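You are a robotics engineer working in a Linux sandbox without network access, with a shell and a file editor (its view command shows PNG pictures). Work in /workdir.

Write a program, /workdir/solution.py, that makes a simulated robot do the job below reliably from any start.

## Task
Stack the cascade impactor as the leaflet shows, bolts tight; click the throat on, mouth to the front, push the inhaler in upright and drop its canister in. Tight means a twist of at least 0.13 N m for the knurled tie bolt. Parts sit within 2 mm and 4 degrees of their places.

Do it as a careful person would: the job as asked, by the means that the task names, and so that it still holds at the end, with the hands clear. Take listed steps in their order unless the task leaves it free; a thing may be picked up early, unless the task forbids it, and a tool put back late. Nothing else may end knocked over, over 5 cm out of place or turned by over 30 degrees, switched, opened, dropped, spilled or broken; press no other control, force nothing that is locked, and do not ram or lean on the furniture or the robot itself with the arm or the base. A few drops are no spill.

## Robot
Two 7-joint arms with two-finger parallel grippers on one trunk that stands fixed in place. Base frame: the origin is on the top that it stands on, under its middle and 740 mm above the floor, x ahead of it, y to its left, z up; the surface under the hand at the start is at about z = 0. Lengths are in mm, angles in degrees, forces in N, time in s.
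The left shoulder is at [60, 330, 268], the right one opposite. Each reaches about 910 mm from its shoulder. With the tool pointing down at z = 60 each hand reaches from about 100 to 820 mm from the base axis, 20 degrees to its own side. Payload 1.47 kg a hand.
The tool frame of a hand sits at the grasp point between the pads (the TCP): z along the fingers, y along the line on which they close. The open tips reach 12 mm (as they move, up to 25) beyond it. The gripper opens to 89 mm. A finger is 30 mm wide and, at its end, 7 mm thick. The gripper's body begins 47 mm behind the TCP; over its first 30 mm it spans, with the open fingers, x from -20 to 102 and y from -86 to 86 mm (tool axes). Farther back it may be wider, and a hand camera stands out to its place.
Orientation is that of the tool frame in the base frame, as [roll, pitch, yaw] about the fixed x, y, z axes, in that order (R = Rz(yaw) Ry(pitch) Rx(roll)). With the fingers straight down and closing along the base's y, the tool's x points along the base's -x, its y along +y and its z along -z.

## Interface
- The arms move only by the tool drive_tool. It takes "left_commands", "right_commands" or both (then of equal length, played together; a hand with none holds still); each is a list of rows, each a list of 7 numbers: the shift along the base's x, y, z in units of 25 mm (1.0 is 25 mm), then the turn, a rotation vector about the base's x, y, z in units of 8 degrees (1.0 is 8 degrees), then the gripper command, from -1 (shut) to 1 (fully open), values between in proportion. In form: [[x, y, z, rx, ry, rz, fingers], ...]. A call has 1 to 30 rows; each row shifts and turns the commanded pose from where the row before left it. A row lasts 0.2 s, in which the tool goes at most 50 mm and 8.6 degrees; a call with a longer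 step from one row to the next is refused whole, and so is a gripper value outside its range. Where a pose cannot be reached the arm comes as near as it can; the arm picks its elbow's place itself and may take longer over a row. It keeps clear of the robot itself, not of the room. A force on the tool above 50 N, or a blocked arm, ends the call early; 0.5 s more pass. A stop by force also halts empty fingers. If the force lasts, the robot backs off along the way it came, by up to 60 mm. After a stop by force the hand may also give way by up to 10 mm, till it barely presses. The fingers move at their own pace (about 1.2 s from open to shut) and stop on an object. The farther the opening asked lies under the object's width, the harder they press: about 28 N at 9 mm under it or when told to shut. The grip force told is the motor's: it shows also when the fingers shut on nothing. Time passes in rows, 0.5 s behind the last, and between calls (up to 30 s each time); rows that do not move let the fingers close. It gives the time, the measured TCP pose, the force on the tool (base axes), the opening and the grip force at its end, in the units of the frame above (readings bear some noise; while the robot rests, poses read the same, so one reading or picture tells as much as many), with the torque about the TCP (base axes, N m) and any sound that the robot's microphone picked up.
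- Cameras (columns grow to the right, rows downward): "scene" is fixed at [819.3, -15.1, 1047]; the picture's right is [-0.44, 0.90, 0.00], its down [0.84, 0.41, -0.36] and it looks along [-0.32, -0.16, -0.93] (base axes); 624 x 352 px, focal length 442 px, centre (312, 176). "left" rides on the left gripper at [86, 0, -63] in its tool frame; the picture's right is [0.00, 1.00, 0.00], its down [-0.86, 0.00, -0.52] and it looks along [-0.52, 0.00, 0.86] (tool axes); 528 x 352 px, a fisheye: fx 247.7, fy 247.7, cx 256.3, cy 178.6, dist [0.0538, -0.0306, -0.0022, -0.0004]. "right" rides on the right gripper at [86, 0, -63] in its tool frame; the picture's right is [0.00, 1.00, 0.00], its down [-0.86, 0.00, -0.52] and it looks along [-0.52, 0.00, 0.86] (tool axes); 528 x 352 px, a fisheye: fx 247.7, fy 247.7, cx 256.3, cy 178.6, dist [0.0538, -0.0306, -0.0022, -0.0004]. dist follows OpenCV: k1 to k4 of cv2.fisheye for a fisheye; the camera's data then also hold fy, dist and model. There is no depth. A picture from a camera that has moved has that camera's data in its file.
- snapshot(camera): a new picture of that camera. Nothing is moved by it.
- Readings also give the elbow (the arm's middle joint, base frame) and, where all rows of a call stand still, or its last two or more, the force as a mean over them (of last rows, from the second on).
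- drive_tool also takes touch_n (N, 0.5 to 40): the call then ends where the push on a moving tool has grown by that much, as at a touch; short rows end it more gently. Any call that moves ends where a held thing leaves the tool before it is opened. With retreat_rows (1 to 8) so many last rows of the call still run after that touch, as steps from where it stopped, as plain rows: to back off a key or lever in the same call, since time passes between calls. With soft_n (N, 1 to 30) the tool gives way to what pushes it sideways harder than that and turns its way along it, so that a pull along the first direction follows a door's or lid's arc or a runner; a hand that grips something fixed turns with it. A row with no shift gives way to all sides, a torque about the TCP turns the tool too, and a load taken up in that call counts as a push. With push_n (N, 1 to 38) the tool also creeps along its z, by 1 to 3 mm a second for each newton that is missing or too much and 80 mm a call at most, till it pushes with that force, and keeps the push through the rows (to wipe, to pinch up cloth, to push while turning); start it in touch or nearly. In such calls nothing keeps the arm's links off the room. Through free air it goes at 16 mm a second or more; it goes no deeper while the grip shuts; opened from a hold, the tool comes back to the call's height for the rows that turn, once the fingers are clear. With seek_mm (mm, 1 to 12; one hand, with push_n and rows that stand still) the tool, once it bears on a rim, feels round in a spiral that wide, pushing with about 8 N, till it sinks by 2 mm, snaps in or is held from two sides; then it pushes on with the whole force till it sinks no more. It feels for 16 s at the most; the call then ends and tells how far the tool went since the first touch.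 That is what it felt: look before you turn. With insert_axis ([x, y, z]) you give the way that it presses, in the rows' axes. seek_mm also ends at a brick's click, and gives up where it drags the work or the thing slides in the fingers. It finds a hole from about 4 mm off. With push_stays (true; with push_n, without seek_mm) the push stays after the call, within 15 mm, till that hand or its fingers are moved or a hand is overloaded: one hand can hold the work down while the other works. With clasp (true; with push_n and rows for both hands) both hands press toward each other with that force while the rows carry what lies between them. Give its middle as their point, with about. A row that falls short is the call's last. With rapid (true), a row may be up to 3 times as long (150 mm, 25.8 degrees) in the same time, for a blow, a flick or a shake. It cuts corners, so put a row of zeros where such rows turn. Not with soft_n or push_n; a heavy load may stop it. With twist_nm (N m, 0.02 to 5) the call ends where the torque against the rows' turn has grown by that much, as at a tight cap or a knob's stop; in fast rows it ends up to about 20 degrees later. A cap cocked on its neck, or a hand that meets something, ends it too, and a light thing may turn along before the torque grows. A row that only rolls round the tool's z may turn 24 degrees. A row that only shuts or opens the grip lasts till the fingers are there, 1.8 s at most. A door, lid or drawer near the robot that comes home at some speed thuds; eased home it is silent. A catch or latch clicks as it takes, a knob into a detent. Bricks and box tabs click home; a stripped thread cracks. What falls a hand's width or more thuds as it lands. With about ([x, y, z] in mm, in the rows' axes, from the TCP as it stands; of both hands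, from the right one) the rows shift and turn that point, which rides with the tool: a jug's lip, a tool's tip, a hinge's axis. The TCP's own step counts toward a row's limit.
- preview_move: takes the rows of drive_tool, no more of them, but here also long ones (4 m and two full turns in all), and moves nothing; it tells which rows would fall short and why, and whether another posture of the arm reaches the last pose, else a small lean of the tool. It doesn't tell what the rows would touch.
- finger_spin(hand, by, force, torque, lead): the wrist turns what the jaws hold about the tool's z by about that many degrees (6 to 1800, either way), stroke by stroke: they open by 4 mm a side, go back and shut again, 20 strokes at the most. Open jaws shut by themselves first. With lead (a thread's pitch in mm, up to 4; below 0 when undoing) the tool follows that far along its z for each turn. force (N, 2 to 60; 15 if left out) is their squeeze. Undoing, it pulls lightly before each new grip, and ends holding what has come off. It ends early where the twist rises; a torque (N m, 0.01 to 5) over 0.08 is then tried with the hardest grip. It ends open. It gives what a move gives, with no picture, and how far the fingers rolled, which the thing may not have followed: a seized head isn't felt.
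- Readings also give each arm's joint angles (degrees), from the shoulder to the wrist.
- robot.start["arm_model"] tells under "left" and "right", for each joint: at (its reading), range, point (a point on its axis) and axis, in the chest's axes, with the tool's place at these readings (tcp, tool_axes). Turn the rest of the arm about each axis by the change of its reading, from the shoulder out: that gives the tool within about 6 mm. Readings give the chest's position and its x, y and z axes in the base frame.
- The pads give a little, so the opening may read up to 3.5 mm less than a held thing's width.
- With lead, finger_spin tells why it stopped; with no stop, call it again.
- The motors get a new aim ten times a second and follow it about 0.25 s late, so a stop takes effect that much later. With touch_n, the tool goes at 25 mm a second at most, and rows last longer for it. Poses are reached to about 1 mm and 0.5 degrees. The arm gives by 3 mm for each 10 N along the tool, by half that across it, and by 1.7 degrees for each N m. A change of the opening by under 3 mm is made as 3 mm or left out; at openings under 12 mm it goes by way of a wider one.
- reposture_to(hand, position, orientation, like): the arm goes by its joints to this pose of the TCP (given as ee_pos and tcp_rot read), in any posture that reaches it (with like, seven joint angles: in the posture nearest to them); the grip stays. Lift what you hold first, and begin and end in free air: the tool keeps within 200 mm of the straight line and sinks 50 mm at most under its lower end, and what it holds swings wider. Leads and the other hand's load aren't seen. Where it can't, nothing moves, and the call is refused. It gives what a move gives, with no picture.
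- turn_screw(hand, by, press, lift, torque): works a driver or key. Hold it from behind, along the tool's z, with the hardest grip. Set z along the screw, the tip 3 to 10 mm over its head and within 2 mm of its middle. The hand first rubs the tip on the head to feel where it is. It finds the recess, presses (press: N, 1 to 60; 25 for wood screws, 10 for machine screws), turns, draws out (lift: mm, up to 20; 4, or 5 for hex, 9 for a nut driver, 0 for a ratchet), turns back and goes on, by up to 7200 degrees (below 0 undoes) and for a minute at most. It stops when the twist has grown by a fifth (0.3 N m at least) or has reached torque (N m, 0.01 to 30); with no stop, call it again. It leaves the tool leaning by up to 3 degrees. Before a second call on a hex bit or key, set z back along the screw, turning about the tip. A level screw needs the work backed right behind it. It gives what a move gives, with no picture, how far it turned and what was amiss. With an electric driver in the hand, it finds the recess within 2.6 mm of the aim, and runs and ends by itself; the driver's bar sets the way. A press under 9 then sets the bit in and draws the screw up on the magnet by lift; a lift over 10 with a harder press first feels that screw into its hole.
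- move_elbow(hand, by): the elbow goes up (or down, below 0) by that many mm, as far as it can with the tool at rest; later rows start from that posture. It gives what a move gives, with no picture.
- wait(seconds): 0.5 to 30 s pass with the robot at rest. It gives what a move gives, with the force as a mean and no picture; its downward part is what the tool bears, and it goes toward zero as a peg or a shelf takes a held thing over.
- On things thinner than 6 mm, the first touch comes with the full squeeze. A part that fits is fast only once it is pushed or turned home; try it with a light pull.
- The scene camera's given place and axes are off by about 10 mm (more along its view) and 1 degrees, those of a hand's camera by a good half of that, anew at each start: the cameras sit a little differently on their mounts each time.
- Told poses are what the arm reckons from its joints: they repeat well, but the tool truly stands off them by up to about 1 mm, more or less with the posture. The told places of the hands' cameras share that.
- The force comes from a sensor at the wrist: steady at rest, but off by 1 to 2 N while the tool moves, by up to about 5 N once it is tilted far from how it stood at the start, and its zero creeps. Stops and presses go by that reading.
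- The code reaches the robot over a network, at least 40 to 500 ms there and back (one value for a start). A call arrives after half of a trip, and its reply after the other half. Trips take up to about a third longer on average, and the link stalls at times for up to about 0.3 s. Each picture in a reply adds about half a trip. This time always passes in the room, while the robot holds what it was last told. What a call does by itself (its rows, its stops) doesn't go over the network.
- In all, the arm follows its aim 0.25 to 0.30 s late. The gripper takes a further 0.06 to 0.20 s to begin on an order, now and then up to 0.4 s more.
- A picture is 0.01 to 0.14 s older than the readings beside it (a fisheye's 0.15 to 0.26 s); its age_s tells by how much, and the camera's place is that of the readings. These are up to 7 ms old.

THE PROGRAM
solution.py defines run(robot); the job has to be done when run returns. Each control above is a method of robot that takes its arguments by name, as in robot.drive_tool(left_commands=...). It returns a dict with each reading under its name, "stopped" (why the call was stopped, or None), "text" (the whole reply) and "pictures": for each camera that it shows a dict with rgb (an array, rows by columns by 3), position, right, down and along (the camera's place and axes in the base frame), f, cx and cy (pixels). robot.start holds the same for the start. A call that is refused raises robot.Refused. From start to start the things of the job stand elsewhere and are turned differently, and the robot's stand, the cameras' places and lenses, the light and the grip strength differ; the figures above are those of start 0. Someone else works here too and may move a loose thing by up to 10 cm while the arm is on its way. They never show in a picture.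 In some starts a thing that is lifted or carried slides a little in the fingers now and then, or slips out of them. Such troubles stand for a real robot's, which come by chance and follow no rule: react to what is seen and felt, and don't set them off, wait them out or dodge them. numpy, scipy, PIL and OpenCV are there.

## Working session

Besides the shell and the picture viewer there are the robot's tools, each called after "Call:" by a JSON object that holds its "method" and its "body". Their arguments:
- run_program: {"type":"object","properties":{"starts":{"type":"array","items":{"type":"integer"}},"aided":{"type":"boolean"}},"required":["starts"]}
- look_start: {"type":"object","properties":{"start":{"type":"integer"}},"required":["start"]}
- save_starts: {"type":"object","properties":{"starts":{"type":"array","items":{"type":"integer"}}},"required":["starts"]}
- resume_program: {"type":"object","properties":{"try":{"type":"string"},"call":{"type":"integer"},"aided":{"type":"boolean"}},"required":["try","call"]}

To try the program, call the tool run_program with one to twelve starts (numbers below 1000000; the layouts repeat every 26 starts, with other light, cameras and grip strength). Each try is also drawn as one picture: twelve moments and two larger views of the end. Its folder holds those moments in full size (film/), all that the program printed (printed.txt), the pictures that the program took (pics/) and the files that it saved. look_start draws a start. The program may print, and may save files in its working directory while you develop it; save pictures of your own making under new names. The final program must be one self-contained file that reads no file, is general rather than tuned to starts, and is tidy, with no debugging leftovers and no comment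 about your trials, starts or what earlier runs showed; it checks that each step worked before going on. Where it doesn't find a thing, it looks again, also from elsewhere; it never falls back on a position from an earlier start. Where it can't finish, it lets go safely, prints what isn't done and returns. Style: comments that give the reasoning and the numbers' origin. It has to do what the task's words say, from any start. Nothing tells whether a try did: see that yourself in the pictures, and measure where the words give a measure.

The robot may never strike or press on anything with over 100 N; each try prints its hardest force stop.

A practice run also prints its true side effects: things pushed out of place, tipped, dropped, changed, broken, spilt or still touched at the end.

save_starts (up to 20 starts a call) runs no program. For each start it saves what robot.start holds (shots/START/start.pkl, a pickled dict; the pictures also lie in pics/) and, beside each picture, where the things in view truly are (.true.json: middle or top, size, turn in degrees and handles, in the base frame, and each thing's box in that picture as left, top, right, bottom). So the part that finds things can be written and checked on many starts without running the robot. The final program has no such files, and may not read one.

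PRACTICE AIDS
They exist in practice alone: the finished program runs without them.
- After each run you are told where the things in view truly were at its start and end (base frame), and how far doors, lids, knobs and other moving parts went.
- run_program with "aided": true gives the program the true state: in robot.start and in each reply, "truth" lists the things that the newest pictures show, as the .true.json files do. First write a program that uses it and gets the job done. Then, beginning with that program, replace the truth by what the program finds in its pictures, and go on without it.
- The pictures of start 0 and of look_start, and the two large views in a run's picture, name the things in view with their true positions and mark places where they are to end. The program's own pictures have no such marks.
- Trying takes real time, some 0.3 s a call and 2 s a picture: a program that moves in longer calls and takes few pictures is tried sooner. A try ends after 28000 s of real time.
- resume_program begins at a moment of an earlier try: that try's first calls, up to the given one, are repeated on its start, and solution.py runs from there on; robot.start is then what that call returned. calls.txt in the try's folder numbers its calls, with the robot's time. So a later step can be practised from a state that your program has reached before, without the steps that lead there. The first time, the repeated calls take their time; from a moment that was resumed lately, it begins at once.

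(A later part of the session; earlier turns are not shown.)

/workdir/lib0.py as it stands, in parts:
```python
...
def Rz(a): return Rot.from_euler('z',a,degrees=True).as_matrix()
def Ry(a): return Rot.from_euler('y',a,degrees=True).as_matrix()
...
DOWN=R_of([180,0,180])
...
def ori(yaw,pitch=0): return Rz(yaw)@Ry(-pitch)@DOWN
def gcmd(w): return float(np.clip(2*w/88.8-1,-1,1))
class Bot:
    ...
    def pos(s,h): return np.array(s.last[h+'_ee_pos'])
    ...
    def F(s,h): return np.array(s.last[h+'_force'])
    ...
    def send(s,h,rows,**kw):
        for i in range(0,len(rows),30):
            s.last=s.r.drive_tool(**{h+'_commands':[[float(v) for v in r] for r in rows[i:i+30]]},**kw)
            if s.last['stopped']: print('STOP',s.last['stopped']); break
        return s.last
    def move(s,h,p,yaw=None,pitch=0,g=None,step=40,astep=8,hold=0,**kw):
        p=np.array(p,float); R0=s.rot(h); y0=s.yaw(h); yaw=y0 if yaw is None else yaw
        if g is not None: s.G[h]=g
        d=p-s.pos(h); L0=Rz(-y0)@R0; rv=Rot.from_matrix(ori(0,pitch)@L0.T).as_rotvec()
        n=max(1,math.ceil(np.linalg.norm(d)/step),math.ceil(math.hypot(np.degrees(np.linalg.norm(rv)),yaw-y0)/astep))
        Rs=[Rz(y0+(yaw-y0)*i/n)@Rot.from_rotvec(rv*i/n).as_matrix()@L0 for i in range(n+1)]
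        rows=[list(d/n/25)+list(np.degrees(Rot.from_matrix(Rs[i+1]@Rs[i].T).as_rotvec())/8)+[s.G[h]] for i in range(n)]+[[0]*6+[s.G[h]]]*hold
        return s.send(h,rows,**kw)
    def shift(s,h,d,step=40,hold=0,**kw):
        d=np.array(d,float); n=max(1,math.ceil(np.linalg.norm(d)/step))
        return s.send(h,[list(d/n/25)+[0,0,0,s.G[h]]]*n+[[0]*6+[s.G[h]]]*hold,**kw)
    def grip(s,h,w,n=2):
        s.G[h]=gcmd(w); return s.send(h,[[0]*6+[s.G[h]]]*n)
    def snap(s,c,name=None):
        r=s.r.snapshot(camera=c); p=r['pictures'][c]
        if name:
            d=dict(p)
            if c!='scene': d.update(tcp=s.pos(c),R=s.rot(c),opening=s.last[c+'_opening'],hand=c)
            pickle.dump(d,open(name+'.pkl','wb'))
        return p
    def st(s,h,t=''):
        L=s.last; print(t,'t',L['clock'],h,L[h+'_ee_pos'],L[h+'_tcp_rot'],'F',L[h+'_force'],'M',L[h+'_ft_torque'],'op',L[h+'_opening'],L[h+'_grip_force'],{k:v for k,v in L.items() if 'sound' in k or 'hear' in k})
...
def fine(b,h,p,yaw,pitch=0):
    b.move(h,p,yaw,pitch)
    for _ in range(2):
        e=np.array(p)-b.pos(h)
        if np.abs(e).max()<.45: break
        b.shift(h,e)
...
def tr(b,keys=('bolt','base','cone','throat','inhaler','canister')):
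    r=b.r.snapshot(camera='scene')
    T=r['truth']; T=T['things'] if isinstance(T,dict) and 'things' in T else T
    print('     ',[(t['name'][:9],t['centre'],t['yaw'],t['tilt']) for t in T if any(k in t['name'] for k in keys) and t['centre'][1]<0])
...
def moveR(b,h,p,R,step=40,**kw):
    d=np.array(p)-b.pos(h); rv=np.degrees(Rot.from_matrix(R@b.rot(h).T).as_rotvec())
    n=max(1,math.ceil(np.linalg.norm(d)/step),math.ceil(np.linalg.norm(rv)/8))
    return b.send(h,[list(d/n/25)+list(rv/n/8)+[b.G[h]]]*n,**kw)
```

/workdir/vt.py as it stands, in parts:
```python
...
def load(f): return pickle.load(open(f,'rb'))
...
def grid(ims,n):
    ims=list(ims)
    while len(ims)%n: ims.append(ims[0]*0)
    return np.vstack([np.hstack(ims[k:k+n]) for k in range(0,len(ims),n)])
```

```bash
cd /workdir && cat runs/013_start0/printed.txt | cut -c1-420
```

```text
tight t 606.1 left [551.8, -58.3, 178.2] [-179.8, 0.1, -116.9] F [3.1, 0.5, 0.1] M [-0.06, -0.08, 0.24] op 22.1 28.1 {}
tight t 619.2 left [526.8, -141.9, 178.2] [179.5, -0.3, -116.7] F [-2.6, -0.9, 0.3] M [-0.09, -0.05, 0.17] op 21.6 27.5 {}
grip None t 632.6 left [435.1, 172.5, 58.2] [179.9, 0.0, 4.5] F [-0.2, 0.2, 0.8] M [-0.05, 0.0, 0.02] op 30.0 28.1 {}
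  lifted t 634.4 left [435.4, 172.0, 127.9] [179.9, 0.0, 4.5] F [-0.2, 0.3, -0.6] M [-0.06, -0.02, 0.02] op 30.0 28.5 {}
STOP stopped in row 10 (left hand): the force on the tool changed by as much as was asked; the commanded pose now lies on the row's line, as far along as the tool got
throat touch t 646.0 left [539.8, -100.2, 198.6] [-179.9, 0.2, -15.0] F [-0.3, 0.5, 1.0] M [-0.06, 0.01, 0.02] op 30.0 28.1 {}
throat push 10 t 648.4 left [539.6, -100.4, 198.4] [179.8, -0.2, -15.0] F [-0.3, 0.1, 7.9] M [-0.05, 0.04, 0.03] op 30.0 27.6 {}
[-0.33 -0.05  0.2 ] []
throat push 14 t 650.8 left [539.6, -100.4, 198.3] [179.8, -0.3, -15.0] F [-2.2, 1.8, 14.2] M [0.02, 0.1, 0.02] op 30.0 28.0 {}
[-0.33 -0.05  0.1 ] []
throat push 18 t 653.3 left [539.6, -100.5, 198.2] [179.8, -0.2, -14.9] F [-1.0, 1.3, 17.2] M [0.0, 0.03, 0.02] op 30.0 27.7 {}
[-0.33 -0.15  0.  ] []
throat push 22 t 655.7 left [539.2, -100.2, 197.3] [179.8, -0.2, -14.9] F [-0.2, 0.1, 20.2] M [0.14, 0.14, 0.03] op 30.0 27.9 {'heard': 'snap'}
[-0.73  0.15 -0.9 ] ['heard: snap']
open t 657.7 left [539.2, -100.2, 197.3] [179.8, -0.2, -14.9] F [-0.1, 0.2, 0.3] M [-0.04, -0.01, 0.02] op 45.1 0.2 {}
      [('impactor ', [528.0, -98.0, 26.0], 73.0, 0), ('inlet con', [539.0, -100.0, 145.0], 73.0, 0), ('knurled t', [551.0, -60.0, 103.0], -54.0, 0), ('knurled t', [527.0, -142.0, 103.0], -35.0, 0), ('throat', [549.0, -103.0, 176.0], 75.0, 0)]
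grip inh t 674.9 right [568.4, 63.0, 40.9] [-179.9, -0.2, 4.6] F [-0.6, 0.2, 0.2] M [-0.08, -0.09, 0.01] op 28.3 27.9 {}
  lifted t 676.7 right [567.8, 63.0, 110.8] [-179.9, -0.2, 4.6] F [-0.5, 0.5, -0.2] M [-0.08, -0.06, 0.0] op 28.3 27.3 {}
before t 688.0 right [611.6, -118.9, 204.8] [-179.9, 0.1, -15.4] F [-0.5, 0.5, 0.2] M [-0.07, -0.06, 0.0] op 28.3 27.7 {}
in 16 t 690.5 right [604.5, -117.8, 203.5] [-179.9, 0.1, -15.4] F [-0.3, 0.2, 0.0] M [-0.04, -0.03, 0.01] op 28.3 28.1 {}
[15.69 -0.14 -0.6 ] [-0.34  0.12  0.  ]
in 12 t 692.1 right [600.3, -117.0, 203.8] [-179.9, 0.2, -15.4] F [-0.3, 0.4, 0.0] M [-0.05, -0.03, 0.01] op 28.3 28.3 {}
[11.42 -0.46 -0.3 ] [-0.39  0.31  0.  ]
in 8 t 693.7 right [597.0, -116.0, 204.3] [180.0, 0.1, -15.3] F [-0.4, -2.3, -0.2] M [-0.07, -0.09, 0.07] op 28.3 28.1 {}
[ 7.98 -0.35  0.2 ] [ 0.21 -2.33 -0.2 ]
in 4 t 695.3 right [593.6, -114.9, 204.2] [180.0, 0.1, -15.3] F [0.0, -2.3, -0.3] M [-0.12, -0.05, 0.06] op 28.3 27.9 {}
[ 4.41 -0.16  0.1 ] [ 0.6  -2.22 -0.3 ]
in 2 t 697.0 right [591.7, -114.2, 204.4] [180.0, 0.0, -15.3] F [0.3, -2.7, -0.1] M [-0.15, -0.06, 0.06] op 28.3 28.1 {}
[2.39 0.02 0.3 ] [ 0.99 -2.53 -0.1 ]
in 1 t 698.5 right [590.4, -114.1, 204.5] [180.0, -0.1, -15.3] F [0.8, -2.8, -0.5] M [-0.1, -0.09, 0.06] op 28.3 27.8 {}
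[ 1.11 -0.22  0.4 ] [ 1.5 -2.5 -0.5]
in 0 t 699.9 right [590.4, -114.0, 204.4] [180.0, 0.0, -15.3] F [0.4, -3.8, 0.7] M [-0.1, -0.04, 0.09] op 28.3 28.0 {}
[ 1.08 -0.12  0.3 ] [ 1.37 -3.57  0.7 ]
      [('impactor ', [528.0, -98.0, 26.0], 73.0, 0), ('inlet con', [539.0, -100.0, 145.0], 73.0, 0), ('test inha', [580.0, -111.0, 200.0], 75.0, 0), ('knurled t', [551.0, -60.0, 103.0], -54.0, 0), ('knurled t', [527.0, -142.0, 103.0], -35.0, 0), ('throat', [549.0, -103.0, 176.0], 75.0, 0)]
      [('impactor ', [528.0, -98.0, 26.0], 73.0, 0), ('inlet con', [539.0, -100.0, 145.0], 73.0, 0), ('test inha', [581.0, -111.0, 199.0], 78.0, 3), ('knurled t', [551.0, -60.0, 103.0], -54.0, 0), ('knurled t', [527.0, -142.0, 103.0], -35.0, 0), ('throat', [549.0, -103.0, 176.0], 75.0, 0)]
sq down t 712.5 right [562.7, -106.7, 192.6] [-179.9, 0.1, 75.0] F [-0.5, 0.2, 0.1] M [-0.05, -0.07, 0.02] op 88.8 0.2 {}
sq t 719.3 right [562.9, -106.7, 193.7] [179.9, 0.2, 75.0] F [-2.0, -0.4, 2.6] M [0.01, -0.21, 0.04] op 79.2 28.0 {}
[]
      [('impactor ', [528.0, -98.0, 26.0], 73.0, 0), ('inlet con', [539.0, -100.0, 145.0], 73.0, 0), ('test inha', [580.0, -110.0, 199.0], 78.0, 0), ('knurled t', [551.0, -60.0, 103.0], -54.0, 0), ('knurled t', [527.0, -142.0, 103.0], -35.0, 0), ('throat', [549.0, -103.0, 176.0], 75.0, 0)]
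      [('impactor ', [528.0, -98.0, 26.0], 73.0, 0), ('inlet con', [539.0, -100.0, 145.0], 73.0, 0), ('test inha', [581.0, -111.0, 199.0], 78.0, 3), ('knurled t', [551.0, -60.0, 103.0], -54.0, 0), ('knurled t', [527.0, -142.0, 103.0], -35.0, 0), ('throat', [549.0, -103.0, 176.0], 75.0, 0)]
grip can t 739.4 right [553.3, 157.8, 75.1] [-180.0, 0.1, 39.9] F [-0.3, 0.3, 0.2] M [-0.05, -0.01, 0.02] op 22.7 28.2 {}
  lifted t 741.3 right [553.3, 157.7, 145.4] [-180.0, 0.1, 39.9] F [-0.6, 0.1, -0.1] M [-0.03, -0.08, 0.01] op 22.7 28.0 {}
can in t 753.1 right [586.9, -112.2, 255.1] [-179.8, -0.3, 19.9] F [-0.6, 0.1, 0.0] M [-0.02, -0.08, 0.01] op 22.7 28.3 {}
[  0.41   0.63 -39.4 ]
      [('impactor ', [528.0, -98.0, 26.0], 73.0, 0), ('inlet con', [539.0, -100.0, 145.0], 73.0, 0), ('test inha', [580.0, -110.0, 199.0], 79.0, 0), ('test cani', [587.0, -112.0, 216.0], 75.0, 0), ('knurled t', [551.0, -60.0, 103.0], -54.0, 0), ('knurled t', [527.0, -142.0, 103.0], -35.0, 0), ('throat', [549.0, -103.0, 176.0], 75.0, 0)]
let t 755.4 right [586.9, -112.3, 255.3] [-179.8, -0.3, 19.9] F [-0.5, 0.2, 0.1] M [-0.03, -0.06, 0.02] op 35.6 0.1 {}
      [('impactor ', [528.0, -98.0, 26.0], 73.0, 0), ('inlet con', [539.0, -100.0, 145.0], 73.0, 0), ('test inha', [581.0, -111.0, 199.0], 79.0, 3), ('test cani', [590.0, -112.0, 214.0], 74.0, 3), ('knurled t', [551.0, -60.0, 103.0], -54.0, 0), ('knurled t', [527.0, -142.0, 103.0], -35.0, 0), ('throat', [549.0, -103.0, 176.0], 75.0, 0)]
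```

```bash
cd /workdir && python -c "
from vt import *
ims=[]
for n in ['inh_held','inh_over','inh_before','inh_in','inh_let','sq_over','sq_down','sq_shut','sq_done','can_held','can_over','can_done']:
    p=load('runs/013_start0/'+n+'.pkl'); im=p['rgb'][:,:,::-1][60:350,110:410]; im=(255*(im/255.)**.7).astype('u1'); im=cv2.resize(im,None,fx=1.5,fy=1.5,interpolation=cv2.INTER_CUBIC); cv2.putText(im,n,(5,20),0,.7,(0,255,255),2); ims.append(im)
cv2.imwrite('v/a.png',grid(ims,4))
"
```

```text
(no output)
```

View /workdir/v/a.png

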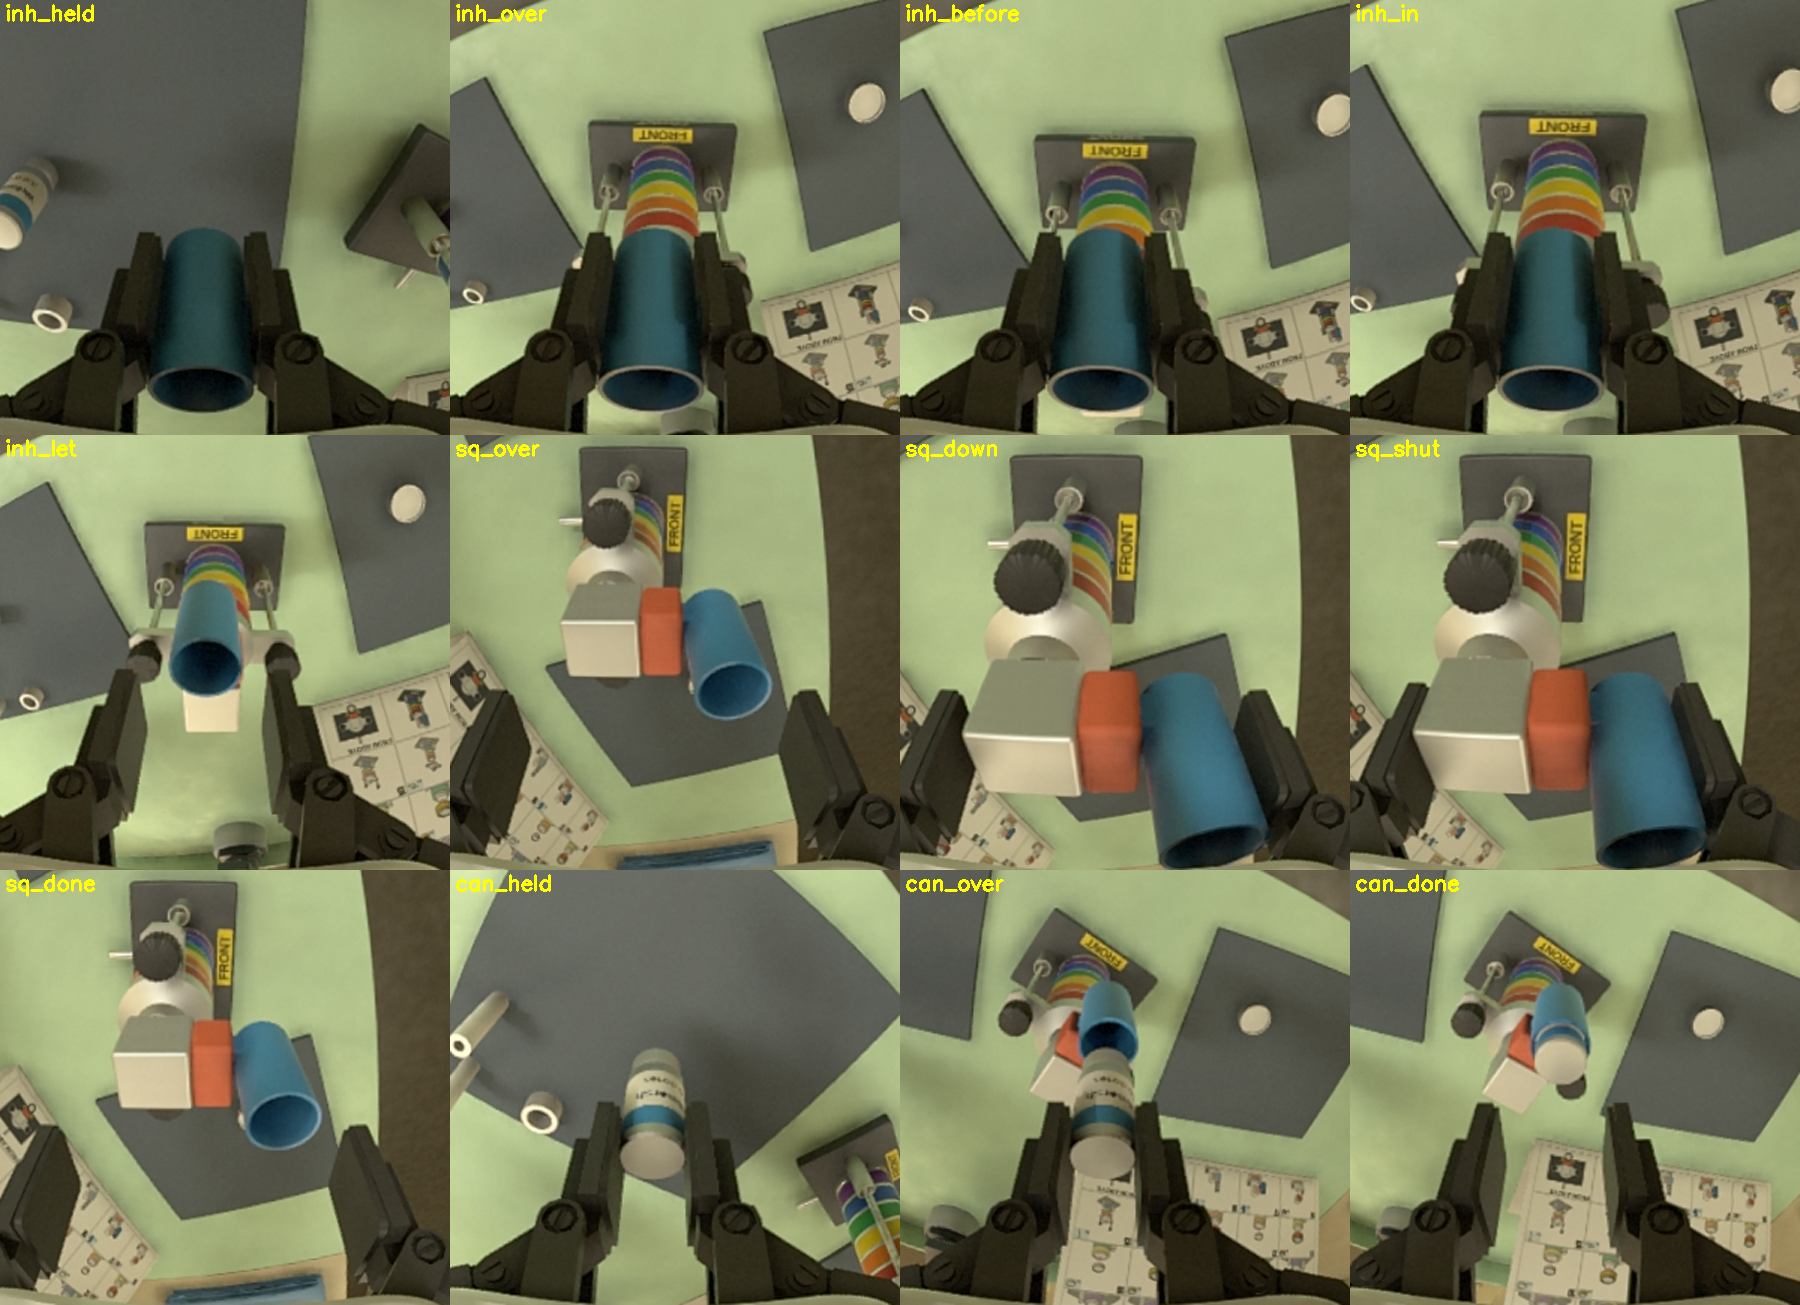

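```bash
cd /workdir && awk '$2>670 && $2<690' runs/013_start0/calls.txt; cat > main.py <<'EOF'
def run(robot):
    b=Bot(robot); h='right'
    B=np.array((539.8,-100.9)); a=-15; ey=Rz(a)[:,1]; ex=Rz(a)[:,0]; B3=np.array([*B,0]); A=Rz(a)
    p=B3+ex*(48.2+3)+[0,0,40.9+163.2]
    fine(b,h,p+ex*22,a+180)
    b.shift(h,p+ex*3-b.pos(h),step=2,hold=2,soft_n=1); b.st(h,'in'); print((b.pos(h)-p)@A,b.F(h)@A); tr(b)
    L='left'; b.G[L]=gcmd(44)
    q=B3+[0,0,184]-25*ori(a,45)[:,2]
    b.move(L,q-60*ex+[0,0,60],a,45); b.st(L,'pre'); print(b.last['left_joint angles'])
    fine(b,L,q-25*ex+[0,0,25],a,45); b.shift(L,q-b.pos(L),step=5,touch_n=4); b.st(L,'at'); b.snap(L,'L_at')
    b.grip(L,0,1); b.st(L,'held'); q0=b.pos(L); tr(b)
    for k in range(14):
        b.last=robot.drive_tool(right_commands=[list(map(float,-ex*1.5/25))+[0,0,0,-1]]+[[0]*6+[-1]]*2,left_commands=[list(map(float,ex*(1.5 if k>1 else 0)/25))+[0,0,0,-1]]+[[0]*6+[-1]]*2)
        print(k,'R',(b.pos(h)-p)@A,b.F(h)@A,b.last['right_tcp_rot'],'L',(b.pos(L)-q0)@A,b.F(L)@A,b.last.get('heard'),b.last['stopped'])
        if b.last.get('heard') or b.F(h)@ex>27: break
    tr(b); b.snap(L,'L_in')
    b.last=robot.drive_tool(right_commands=[list(map(float,ex*1.5*(k-1)/25/4))+[0,0,0,-1]]*4,left_commands=[list(map(float,-ex*1.5*(k-1)/25/4))+[0,0,0,-1]]*4)
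    print('back R',(b.pos(h)-p)@A,b.F(h)@A,'L',(b.pos(L)-q0)@A,b.F(L)@A)
    b.grip(h,42); b.shift(h,[0,0,62],step=10); b.grip(L,44); b.shift(L,-60*ex+[0,0,60]); tr(b)
    q=B3+ex*23.6+[0,0,193]; b.G[h]=1
    b.move(h,q+[0,0,60],a+270); b.snap(h,'sq_over')
EOF
cat lib0.py main.py > solution.py
```

```text
380 671.0 s drive_tool
381 673.0 s drive_tool
382 674.9 s drive_tool
383 676.7 s drive_tool
384 677.0 s snapshot
385 679.6 s drive_tool
386 682.2 s drive_tool
387 683.4 s drive_tool
388 683.7 s snapshot
389 684.9 s drive_tool
390 686.7 s drive_tool
391 688.0 s drive_tool
392 688.3 s snapshot
```

Call:
{"method": "resume_program", "body": {"try": "013_start0", "call": 388, "aided": true}}

```text
start 0: the program ran to its end; ended at 738 s after 38 calls; force stops 0; side effects: none; picture: runs/014_start0/film.png
truly, at the start (base frame, mm): impactor base middle [529.0, -98.0, 26.0], turned 75.0 degrees; black filter cassette middle [624.0, 190.0, 14.0], turned 95.0 degrees; purple impactor stage middle [448.0, -441.0, 19.0], turned 95.0 degrees; collection cup middle [629.0, 122.0, 14.0], turned 95.0 degrees; blue impactor stage middle [535.0, -433.0, 19.0], turned 95.0 degrees; collection cup middle [635.0, 55.0, 14.0], turned 95.0 degrees; green impactor stage middle [440.0, -355.0, 19.0], turned 95.0 degrees; collection cup middle [606.0, -256.0, 14.0], turned 95.0 degrees; yellow impactor stage middle [520.0, -262.0, 19.0], turned 95.0 degrees; collection cup middle [614.0, -340.0, 14.0], turned 95.0 degrees; orange impactor stage middle [433.0, -270.0, 19.0], turned 95.0 degrees; collection cup middle [621.0, -425.0, 14.0], turned 95.0 degrees; red impactor stage middle [527.0, -348.0, 19.0], turned 95.0 degrees; inlet cone middle [459.0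, 77.0, 26.0], turned 95.0 degrees; test inhaler middle [557.0, 61.0, 36.0], turned 95.0 degrees; test canister middle [553.0, 158.0, 36.0], turned 95.0 degrees
truly, at the end (base frame, mm): impactor base middle [528.0, -98.0, 26.0], turned 73.0 degrees; purple impactor stage middle [538.0, -102.0, 31.0], turned 93.0 degrees; blue impactor stage middle [537.0, -101.0, 49.0], turned 93.0 degrees; green impactor stage middle [536.0, -101.0, 67.0], turned 93.0 degrees; collection cup middle [561.0, -295.0, 14.0], turned 97.0 degrees; yellow impactor stage middle [537.0, -102.0, 85.0], turned 92.0 degrees; orange impactor stage middle [537.0, -101.0, 103.0], turned 93.0 degrees; red impactor stage middle [538.0, -101.0, 121.0], turned 95.0 degrees; inlet cone middle [538.0, -100.0, 145.0], turned 73.0 degrees; test inhaler middle [580.0, -111.0, 199.0], turned 76.0 degrees; test canister middle [553.0, 158.0, 36.0], turned 95.0 degrees; knurled tie bolt middle [551.0, -60.0, 103.0], turned -54.0 degrees; knurled tie bolt middle [526.0, -142.0, 103.0], turned -35.0 degrees; throat middle [548.0, -103.0, 176.0], turned 75.0 degrees; stage board middle [524.0, -348.0, 4.0], turned 95.0 degrees; inlet board middle [532.0, 145.0, 33.0], turned 95.0 degrees
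, -100.0, 145.0], 73.0, 0), ('test inha', [581.0, -112.0, 199.0], 75.0, 0), ('knurled t', [551.0, -60.0, 103.0], -54.0, 0), ('knurled t', [527.0, -142.0, 103.0], -35.0, 0), ('throat', [549.0, -103.0, 176.0], 75.0, 0)]
0 R [ 1.32 -0.11 -0.2 ] [0.36 0.2  0.  ] [-179.9, 0.1, -15.4] L [0. 0. 0.] [-0.27  0.24 -0.5 ] None None
1 R [ 1.15 -0.26 -0.1 ] [ 3.07  0.92 -0.4 ] [-179.8, -0.1, -15.5] L [0. 0. 0.] [-0.17  0.26 -0.2 ] None None
2 R [ 0.16 -0.42  0.2 ] [ 4.28  1.04 -0.3 ] [-179.8, -0.2, -15.5] L [1.33 0.05 0.2 ] [-0.08  0.29 -0.2 ] None None
3 R [-1.05 -0.54  0.8 ] [ 4.22  1.24 -0.3 ] [-179.8, -0.3, -15.5] L [ 2.65 -0.22  0.1 ] [-0.15  0.17 -0.2 ] None None
4 R [-2.56 -0.32  1.4 ] [4.64 1.24 0.6 ] [-179.8, -0.3, -15.5] L [ 3.96 -0.08  0.2 ] [-0.3   0.33 -0.2 ] None None
5 R [-4.14 -0.23  1.7 ] [4.06 0.67 0.8 ] [-179.9, -0.3, -15.5] L [ 5.78 -0.32 -0.1 ] [-0.44  0.09 -0.4 ] None None
6 R [-5.2  -0.51  2.3 ] [4.6  1.75 1.7 ] [-179.8, -0.3, -15.5] L [ 6.9  -0.64  0.  ] [-0.37  0.21 -0.4 ] None None
7 R [-7.07 -0.49  2.7 ] [5.18 1.91 2.3 ] [-179.8, -0.3, -15.6] L [ 8.55 -0.61 -0.2 ] [-0.08  0.29 -0.3 ] None None
8 R [-7.38 -0.48  2.8 ] [5.47 0.84 3.1 ] [-179.8, -0.4, -15.6] L [ 9.86 -0.46 -0.1 ] [-0.27  0.24 -0.4 ] None None
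9 R [-8.72 -0.52  3.3 ] [5.38 1.55 3.6 ] [-179.8, -0.4, -15.6] L [11.31 -0.49  0.1 ] [-0.52  0.38 -0.3 ] None None
10 R [-10.01  -0.35   3.9 ] [5.51 1.06 3.6 ] [-179.8, -0.4, -15.6] L [12.82 -0.71 -0.1 ] [-0.39  0.31 -0.8 ] None None
11 R [-11.31  -0.49   4.  ] [5.78 1.24 4.4 ] [-179.8, -0.5, -15.6] L [14.3  -0.83  0.  ] [-0.46  0.19 -0.2 ] None None
12 R [-12.79  -0.37   4.8 ] [5.46 1.26 4.4 ] [-179.8, -0.5, -15.6] L [16.05  0.37  0.1 ] [-0.39  0.31 -0.3 ] None None
13 R [-13.81  -0.44   5.1 ] [6.04 1.41 5.5 ] [-179.8, -0.6, -15.6] L [17.17  0.05  0.  ] [-0.27  0.24 -0.4 ] None None
      [('impactor ', [526.0, -97.0, 28.0], 73.0, 5), ('inlet con', [527.0, -97.0, 148.0], 73.0, 5), ('test inha', [565.0, -108.0, 204.0], 75.0, 1), ('knurled t', [543.0, -58.0, 106.0], -54.0, 5), ('knurled t', [518.0, -140.0, 106.0], -35.0, 5), ('throat', [535.0, -99.0, 179.0], 75.0, 5)]
back R [ 0.64 -0.29 -0.4 ] [ 0.88 -0.18 -0.6 ] L [-0.58 -0.16  0.  ] [-0.05  0.19 -0.3 ]
      [('impactor ', [528.0, -98.0, 26.0], 73.0, 0), ('inlet con', [538.0, -100.0, 145.0], 73.0, 0), ('test inha', [580.0, -111.0, 199.0], 76.0, 3), ('knurled t', [551.0, -60.0, 103.0], -54.0, 0), ('knurled t', [526.0, -142.0, 103.0], -35.0, 0), ('throat', [548.0, -103.0, 176.0], 75.0, 0)]
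```

```bash
cd /workdir && cat runs/014_start0/printed.txt | cut -c1-420
```

```text
in t 691.0 right [591.6, -114.9, 203.9] [-179.9, 0.1, -15.4] F [-0.4, 0.1, 0.2] M [-0.01, -0.05, 0.01] op 28.3 27.2 {}
[ 2.46 -0.12 -0.2 ] [-0.41 -0.01  0.2 ]
      [('impactor ', [528.0, -98.0, 26.0], 73.0, 0), ('inlet con', [539.0, -100.0, 145.0], 73.0, 0), ('test inha', [581.0, -112.0, 199.0], 75.0, 0), ('knurled t', [551.0, -60.0, 103.0], -54.0, 0), ('knurled t', [527.0, -142.0, 103.0], -35.0, 0), ('throat', [549.0, -103.0, 176.0], 75.0, 0)]
pre t 695.5 left [436.8, 60.1, 277.4] [179.7, 25.8, -111.8] F [-0.1, 0.1, -0.3] M [0.0, -0.02, 0.01] op 45.1 0.0 {}
[28.0, 5.4, 20.2, 103.8, -24.7, 84.2, -58.1]
at t 700.7 left [437.0, 60.5, 277.1] [179.7, 25.8, -111.7] F [-0.2, 0.3, -0.3] M [-0.03, -0.03, 0.01] op 45.1 0.0 {}
held t 703.0 left [437.0, 60.5, 277.0] [179.7, 25.8, -111.7] F [-0.1, 0.1, -0.5] M [0.0, -0.02, 0.01] op 0.0 19.2 {}
      [('impactor ', [528.0, -98.0, 26.0], 73.0, 0), ('inlet con', [539.0, -100.0, 145.0], 73.0, 0), ('test inha', [581.0, -112.0, 199.0], 75.0, 0), ('knurled t', [551.0, -60.0, 103.0], -54.0, 0), ('knurled t', [527.0, -142.0, 103.0], -35.0, 0), ('throat', [549.0, -103.0, 176.0], 75.0, 0)]
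0 R [ 1.32 -0.11 -0.2 ] [0.36 0.2  0.  ] [-179.9, 0.1, -15.4] L [0. 0. 0.] [-0.27  0.24 -0.5 ] None None
1 R [ 1.15 -0.26 -0.1 ] [ 3.07  0.92 -0.4 ] [-179.8, -0.1, -15.5] L [0. 0. 0.] [-0.17  0.26 -0.2 ] None None
2 R [ 0.16 -0.42  0.2 ] [ 4.28  1.04 -0.3 ] [-179.8, -0.2, -15.5] L [1.33 0.05 0.2 ] [-0.08  0.29 -0.2 ] None None
3 R [-1.05 -0.54  0.8 ] [ 4.22  1.24 -0.3 ] [-179.8, -0.3, -15.5] L [ 2.65 -0.22  0.1 ] [-0.15  0.17 -0.2 ] None None
4 R [-2.56 -0.32  1.4 ] [4.64 1.24 0.6 ] [-179.8, -0.3, -15.5] L [ 3.96 -0.08  0.2 ] [-0.3   0.33 -0.2 ] None None
5 R [-4.14 -0.23  1.7 ] [4.06 0.67 0.8 ] [-179.9, -0.3, -15.5] L [ 5.78 -0.32 -0.1 ] [-0.44  0.09 -0.4 ] None None
6 R [-5.2  -0.51  2.3 ] [4.6  1.75 1.7 ] [-179.8, -0.3, -15.5] L [ 6.9  -0.64  0.  ] [-0.37  0.21 -0.4 ] None None
7 R [-7.07 -0.49  2.7 ] [5.18 1.91 2.3 ] [-179.8, -0.3, -15.6] L [ 8.55 -0.61 -0.2 ] [-0.08  0.29 -0.3 ] None None
8 R [-7.38 -0.48  2.8 ] [5.47 0.84 3.1 ] [-179.8, -0.4, -15.6] L [ 9.86 -0.46 -0.1 ] [-0.27  0.24 -0.4 ] None None
9 R [-8.72 -0.52  3.3 ] [5.38 1.55 3.6 ] [-179.8, -0.4, -15.6] L [11.31 -0.49  0.1 ] [-0.52  0.38 -0.3 ] None None
10 R [-10.01  -0.35   3.9 ] [5.51 1.06 3.6 ] [-179.8, -0.4, -15.6] L [12.82 -0.71 -0.1 ] [-0.39  0.31 -0.8 ] None None
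11 R [-11.31  -0.49   4.  ] [5.78 1.24 4.4 ] [-179.8, -0.5, -15.6] L [14.3  -0.83  0.  ] [-0.46  0.19 -0.2 ] None None
12 R [-12.79  -0.37   4.8 ] [5.46 1.26 4.4 ] [-179.8, -0.5, -15.6] L [16.05  0.37  0.1 ] [-0.39  0.31 -0.3 ] None None
13 R [-13.81  -0.44   5.1 ] [6.04 1.41 5.5 ] [-179.8, -0.6, -15.6] L [17.17  0.05  0.  ] [-0.27  0.24 -0.4 ] None None
      [('impactor ', [526.0, -97.0, 28.0], 73.0, 5), ('inlet con', [527.0, -97.0, 148.0], 73.0, 5), ('test inha', [565.0, -108.0, 204.0], 75.0, 1), ('knurled t', [543.0, -58.0, 106.0], -54.0, 5), ('knurled t', [518.0, -140.0, 106.0], -35.0, 5), ('throat', [535.0, -99.0, 179.0], 75.0, 5)]
back R [ 0.64 -0.29 -0.4 ] [ 0.88 -0.18 -0.6 ] L [-0.58 -0.16  0.  ] [-0.05  0.19 -0.3 ]
      [('impactor ', [528.0, -98.0, 26.0], 73.0, 0), ('inlet con', [538.0, -100.0, 145.0], 73.0, 0), ('test inha', [580.0, -111.0, 199.0], 76.0, 3), ('knurled t', [551.0, -60.0, 103.0], -54.0, 0), ('knurled t', [526.0, -142.0, 103.0], -35.0, 0), ('throat', [548.0, -103.0, 176.0], 75.0, 0)]
```

```bash
cd /workdir && cat > main.py <<'EOF'
def run(robot):
    b=Bot(robot); h='right'
    B=np.array((539.8,-100.9)); a=-15; ey=Rz(a)[:,1]; ex=Rz(a)[:,0]; B3=np.array([*B,0]); A=Rz(a)
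    p=B3+ex*(48.2+3)+[0,0,40.9+163.2]
    def rep(t):
        print(t,(b.pos(h)-B3)@A,b.F(h)@A,b.last['right_tcp_rot'],b.last['right_opening'],b.last['right_grip_force'],b.last.get('heard'),b.last['stopped'])
    K=('inhaler','throat')
    fine(b,h,p+ex*22,a+180)
    b.shift(h,p+ex*1-b.pos(h),step=2,hold=2,soft_n=1); rep('in'); tr(b,K)
    b.grip(h,42,1); b.shift(h,[0,0,62],step=10); tr(b,K)
    q=B3+ex*23.6+[0,0,188]; b.G[h]=1
    b.move(h,q+[0,0,60],a+270); b.shift(h,[0,0,-60],step=5,touch_n=4); rep('down')
    b.grip(h,0,1); rep('shut'); tr(b,K); b.snap(h,'sq1')
    b.shift(h,[0,0,0],hold=3,soft_n=1); rep('soft')
    for d in (4,-8,8,-4):
        b.send(h,[[0,0,0,0,0,d/8/2,-1]]*2); rep('yaw%d'%d)
    tr(b,K)
    for d in (2,-4,2):
        b.send(h,[[0,0,0,*(ey*d/8/2),-1]]*2); rep('pitch%d'%d)
    tr(b,K)
    for d in (1,-2,1):
        b.shift(h,ey*d); rep('lat%d'%d)
    b.shift(h,-ex*3); rep('push'); b.shift(h,ex*3)
    b.send(h,[[0]*6+[-1]]*8,push_n=15); rep('down15')
    for k in range(4):
        b.send(h,[list(-ex*1.5/25)+[0,0,0,-1]]+[[0]*6+[-1]]*3,push_n=15); rep('down15+push')
    b.shift(h,ex*6); tr(b,K); b.snap(h,'sq2')
    b.G[h]=1; b.send(h,[[0]*6+[1]]); b.shift(h,[0,0,62],step=10); tr(b); b.snap(h,'sq_done')
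EOF
cat lib0.py main.py > solution.py
```

```text
(no output)
```

Call:
{"method": "resume_program", "body": {"try": "013_start0", "call": 388, "aided": true}}

```text
start 0: the program ran to its end; ended at 742 s after 40 calls; force stops 0; side effects: none; picture: runs/015_start0/film.png
truly, at the start (base frame, mm): impactor base middle [529.0, -98.0, 26.0], turned 75.0 degrees; black filter cassette middle [624.0, 190.0, 14.0], turned 95.0 degrees; purple impactor stage middle [448.0, -441.0, 19.0], turned 95.0 degrees; collection cup middle [629.0, 122.0, 14.0], turned 95.0 degrees; blue impactor stage middle [535.0, -433.0, 19.0], turned 95.0 degrees; collection cup middle [635.0, 55.0, 14.0], turned 95.0 degrees; green impactor stage middle [440.0, -355.0, 19.0], turned 95.0 degrees; collection cup middle [606.0, -256.0, 14.0], turned 95.0 degrees; yellow impactor stage middle [520.0, -262.0, 19.0], turned 95.0 degrees; collection cup middle [614.0, -340.0, 14.0], turned 95.0 degrees; orange impactor stage middle [433.0, -270.0, 19.0], turned 95.0 degrees; collection cup middle [621.0, -425.0, 14.0], turned 95.0 degrees; red impactor stage middle [527.0, -348.0, 19.0], turned 95.0 degrees; inlet cone middle [459.0, 77.0, 26.0], turned 95.0 degrees; test inhaler middle [557.0, 61.0, 36.0], turned 95.0 degrees; test canister middle [553.0, 158.0, 36.0], turned 95.0 degrees
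truly, at the end (base frame, mm): impactor base middle [528.0, -98.0, 26.0], turned 73.0 degrees; purple impactor stage middle [539.0, -102.0, 31.0], turned 93.0 degrees; blue impactor stage middle [538.0, -101.0, 49.0], turned 93.0 degrees; green impactor stage middle [537.0, -101.0, 67.0], turned 93.0 degrees; collection cup middle [561.0, -295.0, 14.0], turned 97.0 degrees; yellow impactor stage middle [538.0, -102.0, 85.0], turned 92.0 degrees; orange impactor stage middle [538.0, -101.0, 103.0], turned 93.0 degrees; red impactor stage middle [539.0, -101.0, 121.0], turned 95.0 degrees; inlet cone middle [539.0, -100.0, 145.0], turned 73.0 degrees; test inhaler middle [581.0, -111.0, 199.0], turned 76.0 degrees; test canister middle [553.0, 158.0, 36.0], turned 95.0 degrees; knurled tie bolt middle [551.0, -60.0, 103.0], turned -54.0 degrees; knurled tie bolt middle [526.0, -142.0, 103.0], turned -35.0 degrees; throat middle [549.0, -103.0, 176.0], turned 75.0 degrees; inlet board middle [532.0, 145.0, 33.0], turned 95.0 degrees; stage board middle [524.0, -348.0, 4.0], turned 95.0 degrees
in [ 52.29   0.35 203.7 ] [-0.21 -0.78  0.1 ] [-179.9, 0.1, -15.4] 28.3 28.1 None None
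      [('test inha', [580.0, -111.0, 199.0], 75.0, 0)]
      [('test inha', [581.0, -111.0, 199.0], 76.0, 3)]
down [ 23.99   0.11 188.1 ] [-0.39  0.31  0.2 ] [180.0, 0.2, 75.1] 88.8 0.1 None None
shut [ 23.99   0.11 188.9 ] [-1.35 -0.36  2.8 ] [180.0, 0.1, 75.0] 79.2 28.1 None None
      [('test inha', [580.0, -111.0, 199.0], 76.0, 0)]
soft [ 23.99   0.11 188.9 ] [-0.56  0.16  0.7 ] [180.0, 0.1, 75.0] 79.2 28.0 None None
yaw4 [ 23.17   1.24 189.  ] [ 0.4   3.52 -0.8 ] [179.8, -0.1, 79.2] 79.2 27.9 pop None
yaw-8 [ 23.89  -1.05 188.8 ] [-0.45 -0.64  0.4 ] [-179.9, 0.1, 71.1] 79.2 28.3 None None
yaw8 [ 23.41   1.1  189.  ] [ 0.78  2.49 -0.7 ] [-179.9, -0.3, 79.3] 79.2 27.7 None None
yaw-4 [ 23.43   0.27 188.7 ] [-0.59  0.26  0.4 ] [-179.9, 0.2, 75.2] 79.2 27.9 None None
      [('test inha', [579.0, -111.0, 199.0], 76.0, 0), ('throat', [549.0, -103.0, 175.0], 75.0, 0)]
pitch2 [ 24.19  -0.25 189.6 ] [2.02 0.96 1.3 ] [-178.3, -0.2, 75.1] 79.2 28.1 None None
pitch-4 [ 23.59   0.42 190.7 ] [-0.27  0.24  4.2 ] [178.6, 0.0, 75.1] 79.2 28.0 None None
pitch2 [ 23.84   0.28 189.8 ] [-0.37  0.21  3.4 ] [-179.7, 0.1, 75.1] 79.2 27.6 None None
      [('test inha', [580.0, -111.0, 200.0], 76.0, 1), ('throat', [549.0, -103.0, 177.0], 75.0, 0)]
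lat1 [ 23.84   0.28 189.8 ] [-0.39  0.31  3.3 ] [-179.7, 0.1, 75.1] 79.2 27.9 None None
lat-2 [ 23.78  -0.25 189.9 ] [-0.02  2.38  2.4 ] [-179.8, 0.0, 75.1] 79.2 27.4 None None
lat1 [ 23.87  -0.23 189.8 ] [-0.34  1.26  2.9 ] [-179.7, 0.1, 75.0] 79.2 27.9 None None
push [ 23.24  -0.19 190.1 ] [4.54 2.36 1.1 ] [179.9, 0.0, 74.9] 79.2 27.8 None None
down15 [ 24.52   0.05 189.6 ] [-2.63 -0.6  14.4 ] [-179.5, -0.2, 75.1] 79.2 27.8 None None
down15+push [ 24.3    0.09 189.7 ] [-0.53 -0.35 15.  ] [-179.6, -0.2, 75.1] 79.2 27.7 None None
down15+push [ 24.04  -0.08 189.7 ] [ 1.43  0.07 14.2 ] [-179.8, -0.3, 75.0] 79.2 28.2 None None
down15+push [ 23.51  -0.02 189.7 ] [ 1.91 -0.94 15.2 ] [-179.9, -0.3, 74.9] 79.2 28.1 None None
down15+push [ 23.07  -0.34 189.8 ] [ 4.9  -0.14 14.4 ] [179.9, -0.3, 74.8] 79.2 27.7 None None
      [('test inha', [580.0, -111.0, 199.0], 77.0, 1), ('throat', [549.0, -103.0, 175.0], 75.0, 0)]
      [('impactor ', [528.0, -98.0, 26.0], 73.0, 0), ('inlet con', [539.0, -100.0, 145.0], 73.0, 0), ('test inha', [581.0, -111.0, 199.0], 76.0, 3), ('knurled t', [551.0, -60.0, 103.0], -54.0, 0), ('throat', [549.0, -103.0, 176.0], 75.0, 0)]
```

```bash
cd /workdir && cat runs/015_start0/printed.txt | cut -c1-420
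```

```text
in [ 52.29   0.35 203.7 ] [-0.21 -0.78  0.1 ] [-179.9, 0.1, -15.4] 28.3 28.1 None None
      [('test inha', [580.0, -111.0, 199.0], 75.0, 0)]
      [('test inha', [581.0, -111.0, 199.0], 76.0, 3)]
down [ 23.99   0.11 188.1 ] [-0.39  0.31  0.2 ] [180.0, 0.2, 75.1] 88.8 0.1 None None
shut [ 23.99   0.11 188.9 ] [-1.35 -0.36  2.8 ] [180.0, 0.1, 75.0] 79.2 28.1 None None
      [('test inha', [580.0, -111.0, 199.0], 76.0, 0)]
soft [ 23.99   0.11 188.9 ] [-0.56  0.16  0.7 ] [180.0, 0.1, 75.0] 79.2 28.0 None None
yaw4 [ 23.17   1.24 189.  ] [ 0.4   3.52 -0.8 ] [179.8, -0.1, 79.2] 79.2 27.9 pop None
yaw-8 [ 23.89  -1.05 188.8 ] [-0.45 -0.64  0.4 ] [-179.9, 0.1, 71.1] 79.2 28.3 None None
yaw8 [ 23.41   1.1  189.  ] [ 0.78  2.49 -0.7 ] [-179.9, -0.3, 79.3] 79.2 27.7 None None
yaw-4 [ 23.43   0.27 188.7 ] [-0.59  0.26  0.4 ] [-179.9, 0.2, 75.2] 79.2 27.9 None None
      [('test inha', [579.0, -111.0, 199.0], 76.0, 0), ('throat', [549.0, -103.0, 175.0], 75.0, 0)]
pitch2 [ 24.19  -0.25 189.6 ] [2.02 0.96 1.3 ] [-178.3, -0.2, 75.1] 79.2 28.1 None None
pitch-4 [ 23.59   0.42 190.7 ] [-0.27  0.24  4.2 ] [178.6, 0.0, 75.1] 79.2 28.0 None None
pitch2 [ 23.84   0.28 189.8 ] [-0.37  0.21  3.4 ] [-179.7, 0.1, 75.1] 79.2 27.6 None None
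      [('test inha', [580.0, -111.0, 200.0], 76.0, 1), ('throat', [549.0, -103.0, 177.0], 75.0, 0)]
lat1 [ 23.84   0.28 189.8 ] [-0.39  0.31  3.3 ] [-179.7, 0.1, 75.1] 79.2 27.9 None None
lat-2 [ 23.78  -0.25 189.9 ] [-0.02  2.38  2.4 ] [-179.8, 0.0, 75.1] 79.2 27.4 None None
lat1 [ 23.87  -0.23 189.8 ] [-0.34  1.26  2.9 ] [-179.7, 0.1, 75.0] 79.2 27.9 None None
push [ 23.24  -0.19 190.1 ] [4.54 2.36 1.1 ] [179.9, 0.0, 74.9] 79.2 27.8 None None
down15 [ 24.52   0.05 189.6 ] [-2.63 -0.6  14.4 ] [-179.5, -0.2, 75.1] 79.2 27.8 None None
down15+push [ 24.3    0.09 189.7 ] [-0.53 -0.35 15.  ] [-179.6, -0.2, 75.1] 79.2 27.7 None None
down15+push [ 24.04  -0.08 189.7 ] [ 1.43  0.07 14.2 ] [-179.8, -0.3, 75.0] 79.2 28.2 None None
down15+push [ 23.51  -0.02 189.7 ] [ 1.91 -0.94 15.2 ] [-179.9, -0.3, 74.9] 79.2 28.1 None None
down15+push [ 23.07  -0.34 189.8 ] [ 4.9  -0.14 14.4 ] [179.9, -0.3, 74.8] 79.2 27.7 None None
      [('test inha', [580.0, -111.0, 199.0], 77.0, 1), ('throat', [549.0, -103.0, 175.0], 75.0, 0)]
      [('impactor ', [528.0, -98.0, 26.0], 73.0, 0), ('inlet con', [539.0, -100.0, 145.0], 73.0, 0), ('test inha', [581.0, -111.0, 199.0], 76.0, 3), ('knurled t', [551.0, -60.0, 103.0], -54.0, 0), ('throat', [549.0, -103.0, 176.0], 75.0, 0)]
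```

```bash
cd /workdir && cat > main.py <<'EOF'
def lean(phi,t,roll):
    return Rz(phi+180)@Ry(t)@DOWN@Rz(roll)
def run(robot):
    b=Bot(robot); h='right'
    B=np.array((539.8,-100.9)); a=-15; ey=Rz(a)[:,1]; ex=Rz(a)[:,0]; B3=np.array([*B,0]); A=Rz(a)
    p=B3+ex*(48.2+3)+[0,0,40.9+163.2]
    K=('inhaler','throat','base')
    L='left'; b.G[L]=-1
    R=lean(-42,55,90); print(R)
    if R[:,0]@ey<0: R=lean(-42,55,-90)
    T=B3-16*ex+[0,0,183]; q=T-24.4*R[:,2]
    moveR(b,L,(350,150,260),R); b.st(L,'turned'); print(b.last['left_joint angles'])
    fine(b,h,p+ex*22,a+180)
    b.shift(h,p+ex*1-b.pos(h),step=2,hold=2,soft_n=1); b.st(h,'in'); print((b.pos(h)-p)@A,b.F(h)@A)
    moveR(b,L,q-ex*30,R); b.st(L,'pre'); print(b.pos(L)-(q-ex*30),b.last['left_joint angles']); b.snap(L,'L_pre')
    b.shift(L,ex*32,step=2,touch_n=2.5); b.st(L,'at'); print((b.pos(L)-q)@A); b.snap(L,'L_at'); q0=b.pos(L); tr(b,K)
    if np.linalg.norm(b.pos(L)-q)>15: return
    for k in range(14):
        b.last=robot.drive_tool(right_commands=[list(map(float,-ex*1.2/25))+[0,0,0,-1]]+[[0]*6+[-1]]*2,left_commands=[list(map(float,ex*1.2/25))+[0,0,0,-1]]+[[0]*6+[-1]]*2)
        print(k,'R',(b.pos(h)-p)@A,b.F(h)@A,b.last['right_tcp_rot'],'L',(b.pos(L)-q0)@A,b.F(L)@A,b.last.get('heard'),b.last['stopped'])
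        if b.last.get('heard') or b.F(h)@ex>27: break
    tr(b,K); b.snap(L,'L_in')
    b.last=robot.drive_tool(right_commands=[list(map(float,ex*1.2*(k)/25/4))+[0,0,0,-1]]*4,left_commands=[list(map(float,-ex*1.2*(k)/25/4))+[0,0,0,-1]]*4)
    print('back R',(b.pos(h)-p)@A,b.F(h)@A,'L',(b.pos(L)-q0)@A,b.F(L)@A)
    b.grip(h,42,1); b.shift(h,[0,0,62],step=10); b.shift(L,-60*ex+60*ey); tr(b)
    q=B3+ex*23.6+[0,0,193]; b.G[h]=1
    b.move(h,q+[0,0,60],a+270); b.snap(h,'sq_over')
EOF
cat lib0.py main.py > solution.py
```

```text
(no output)
```

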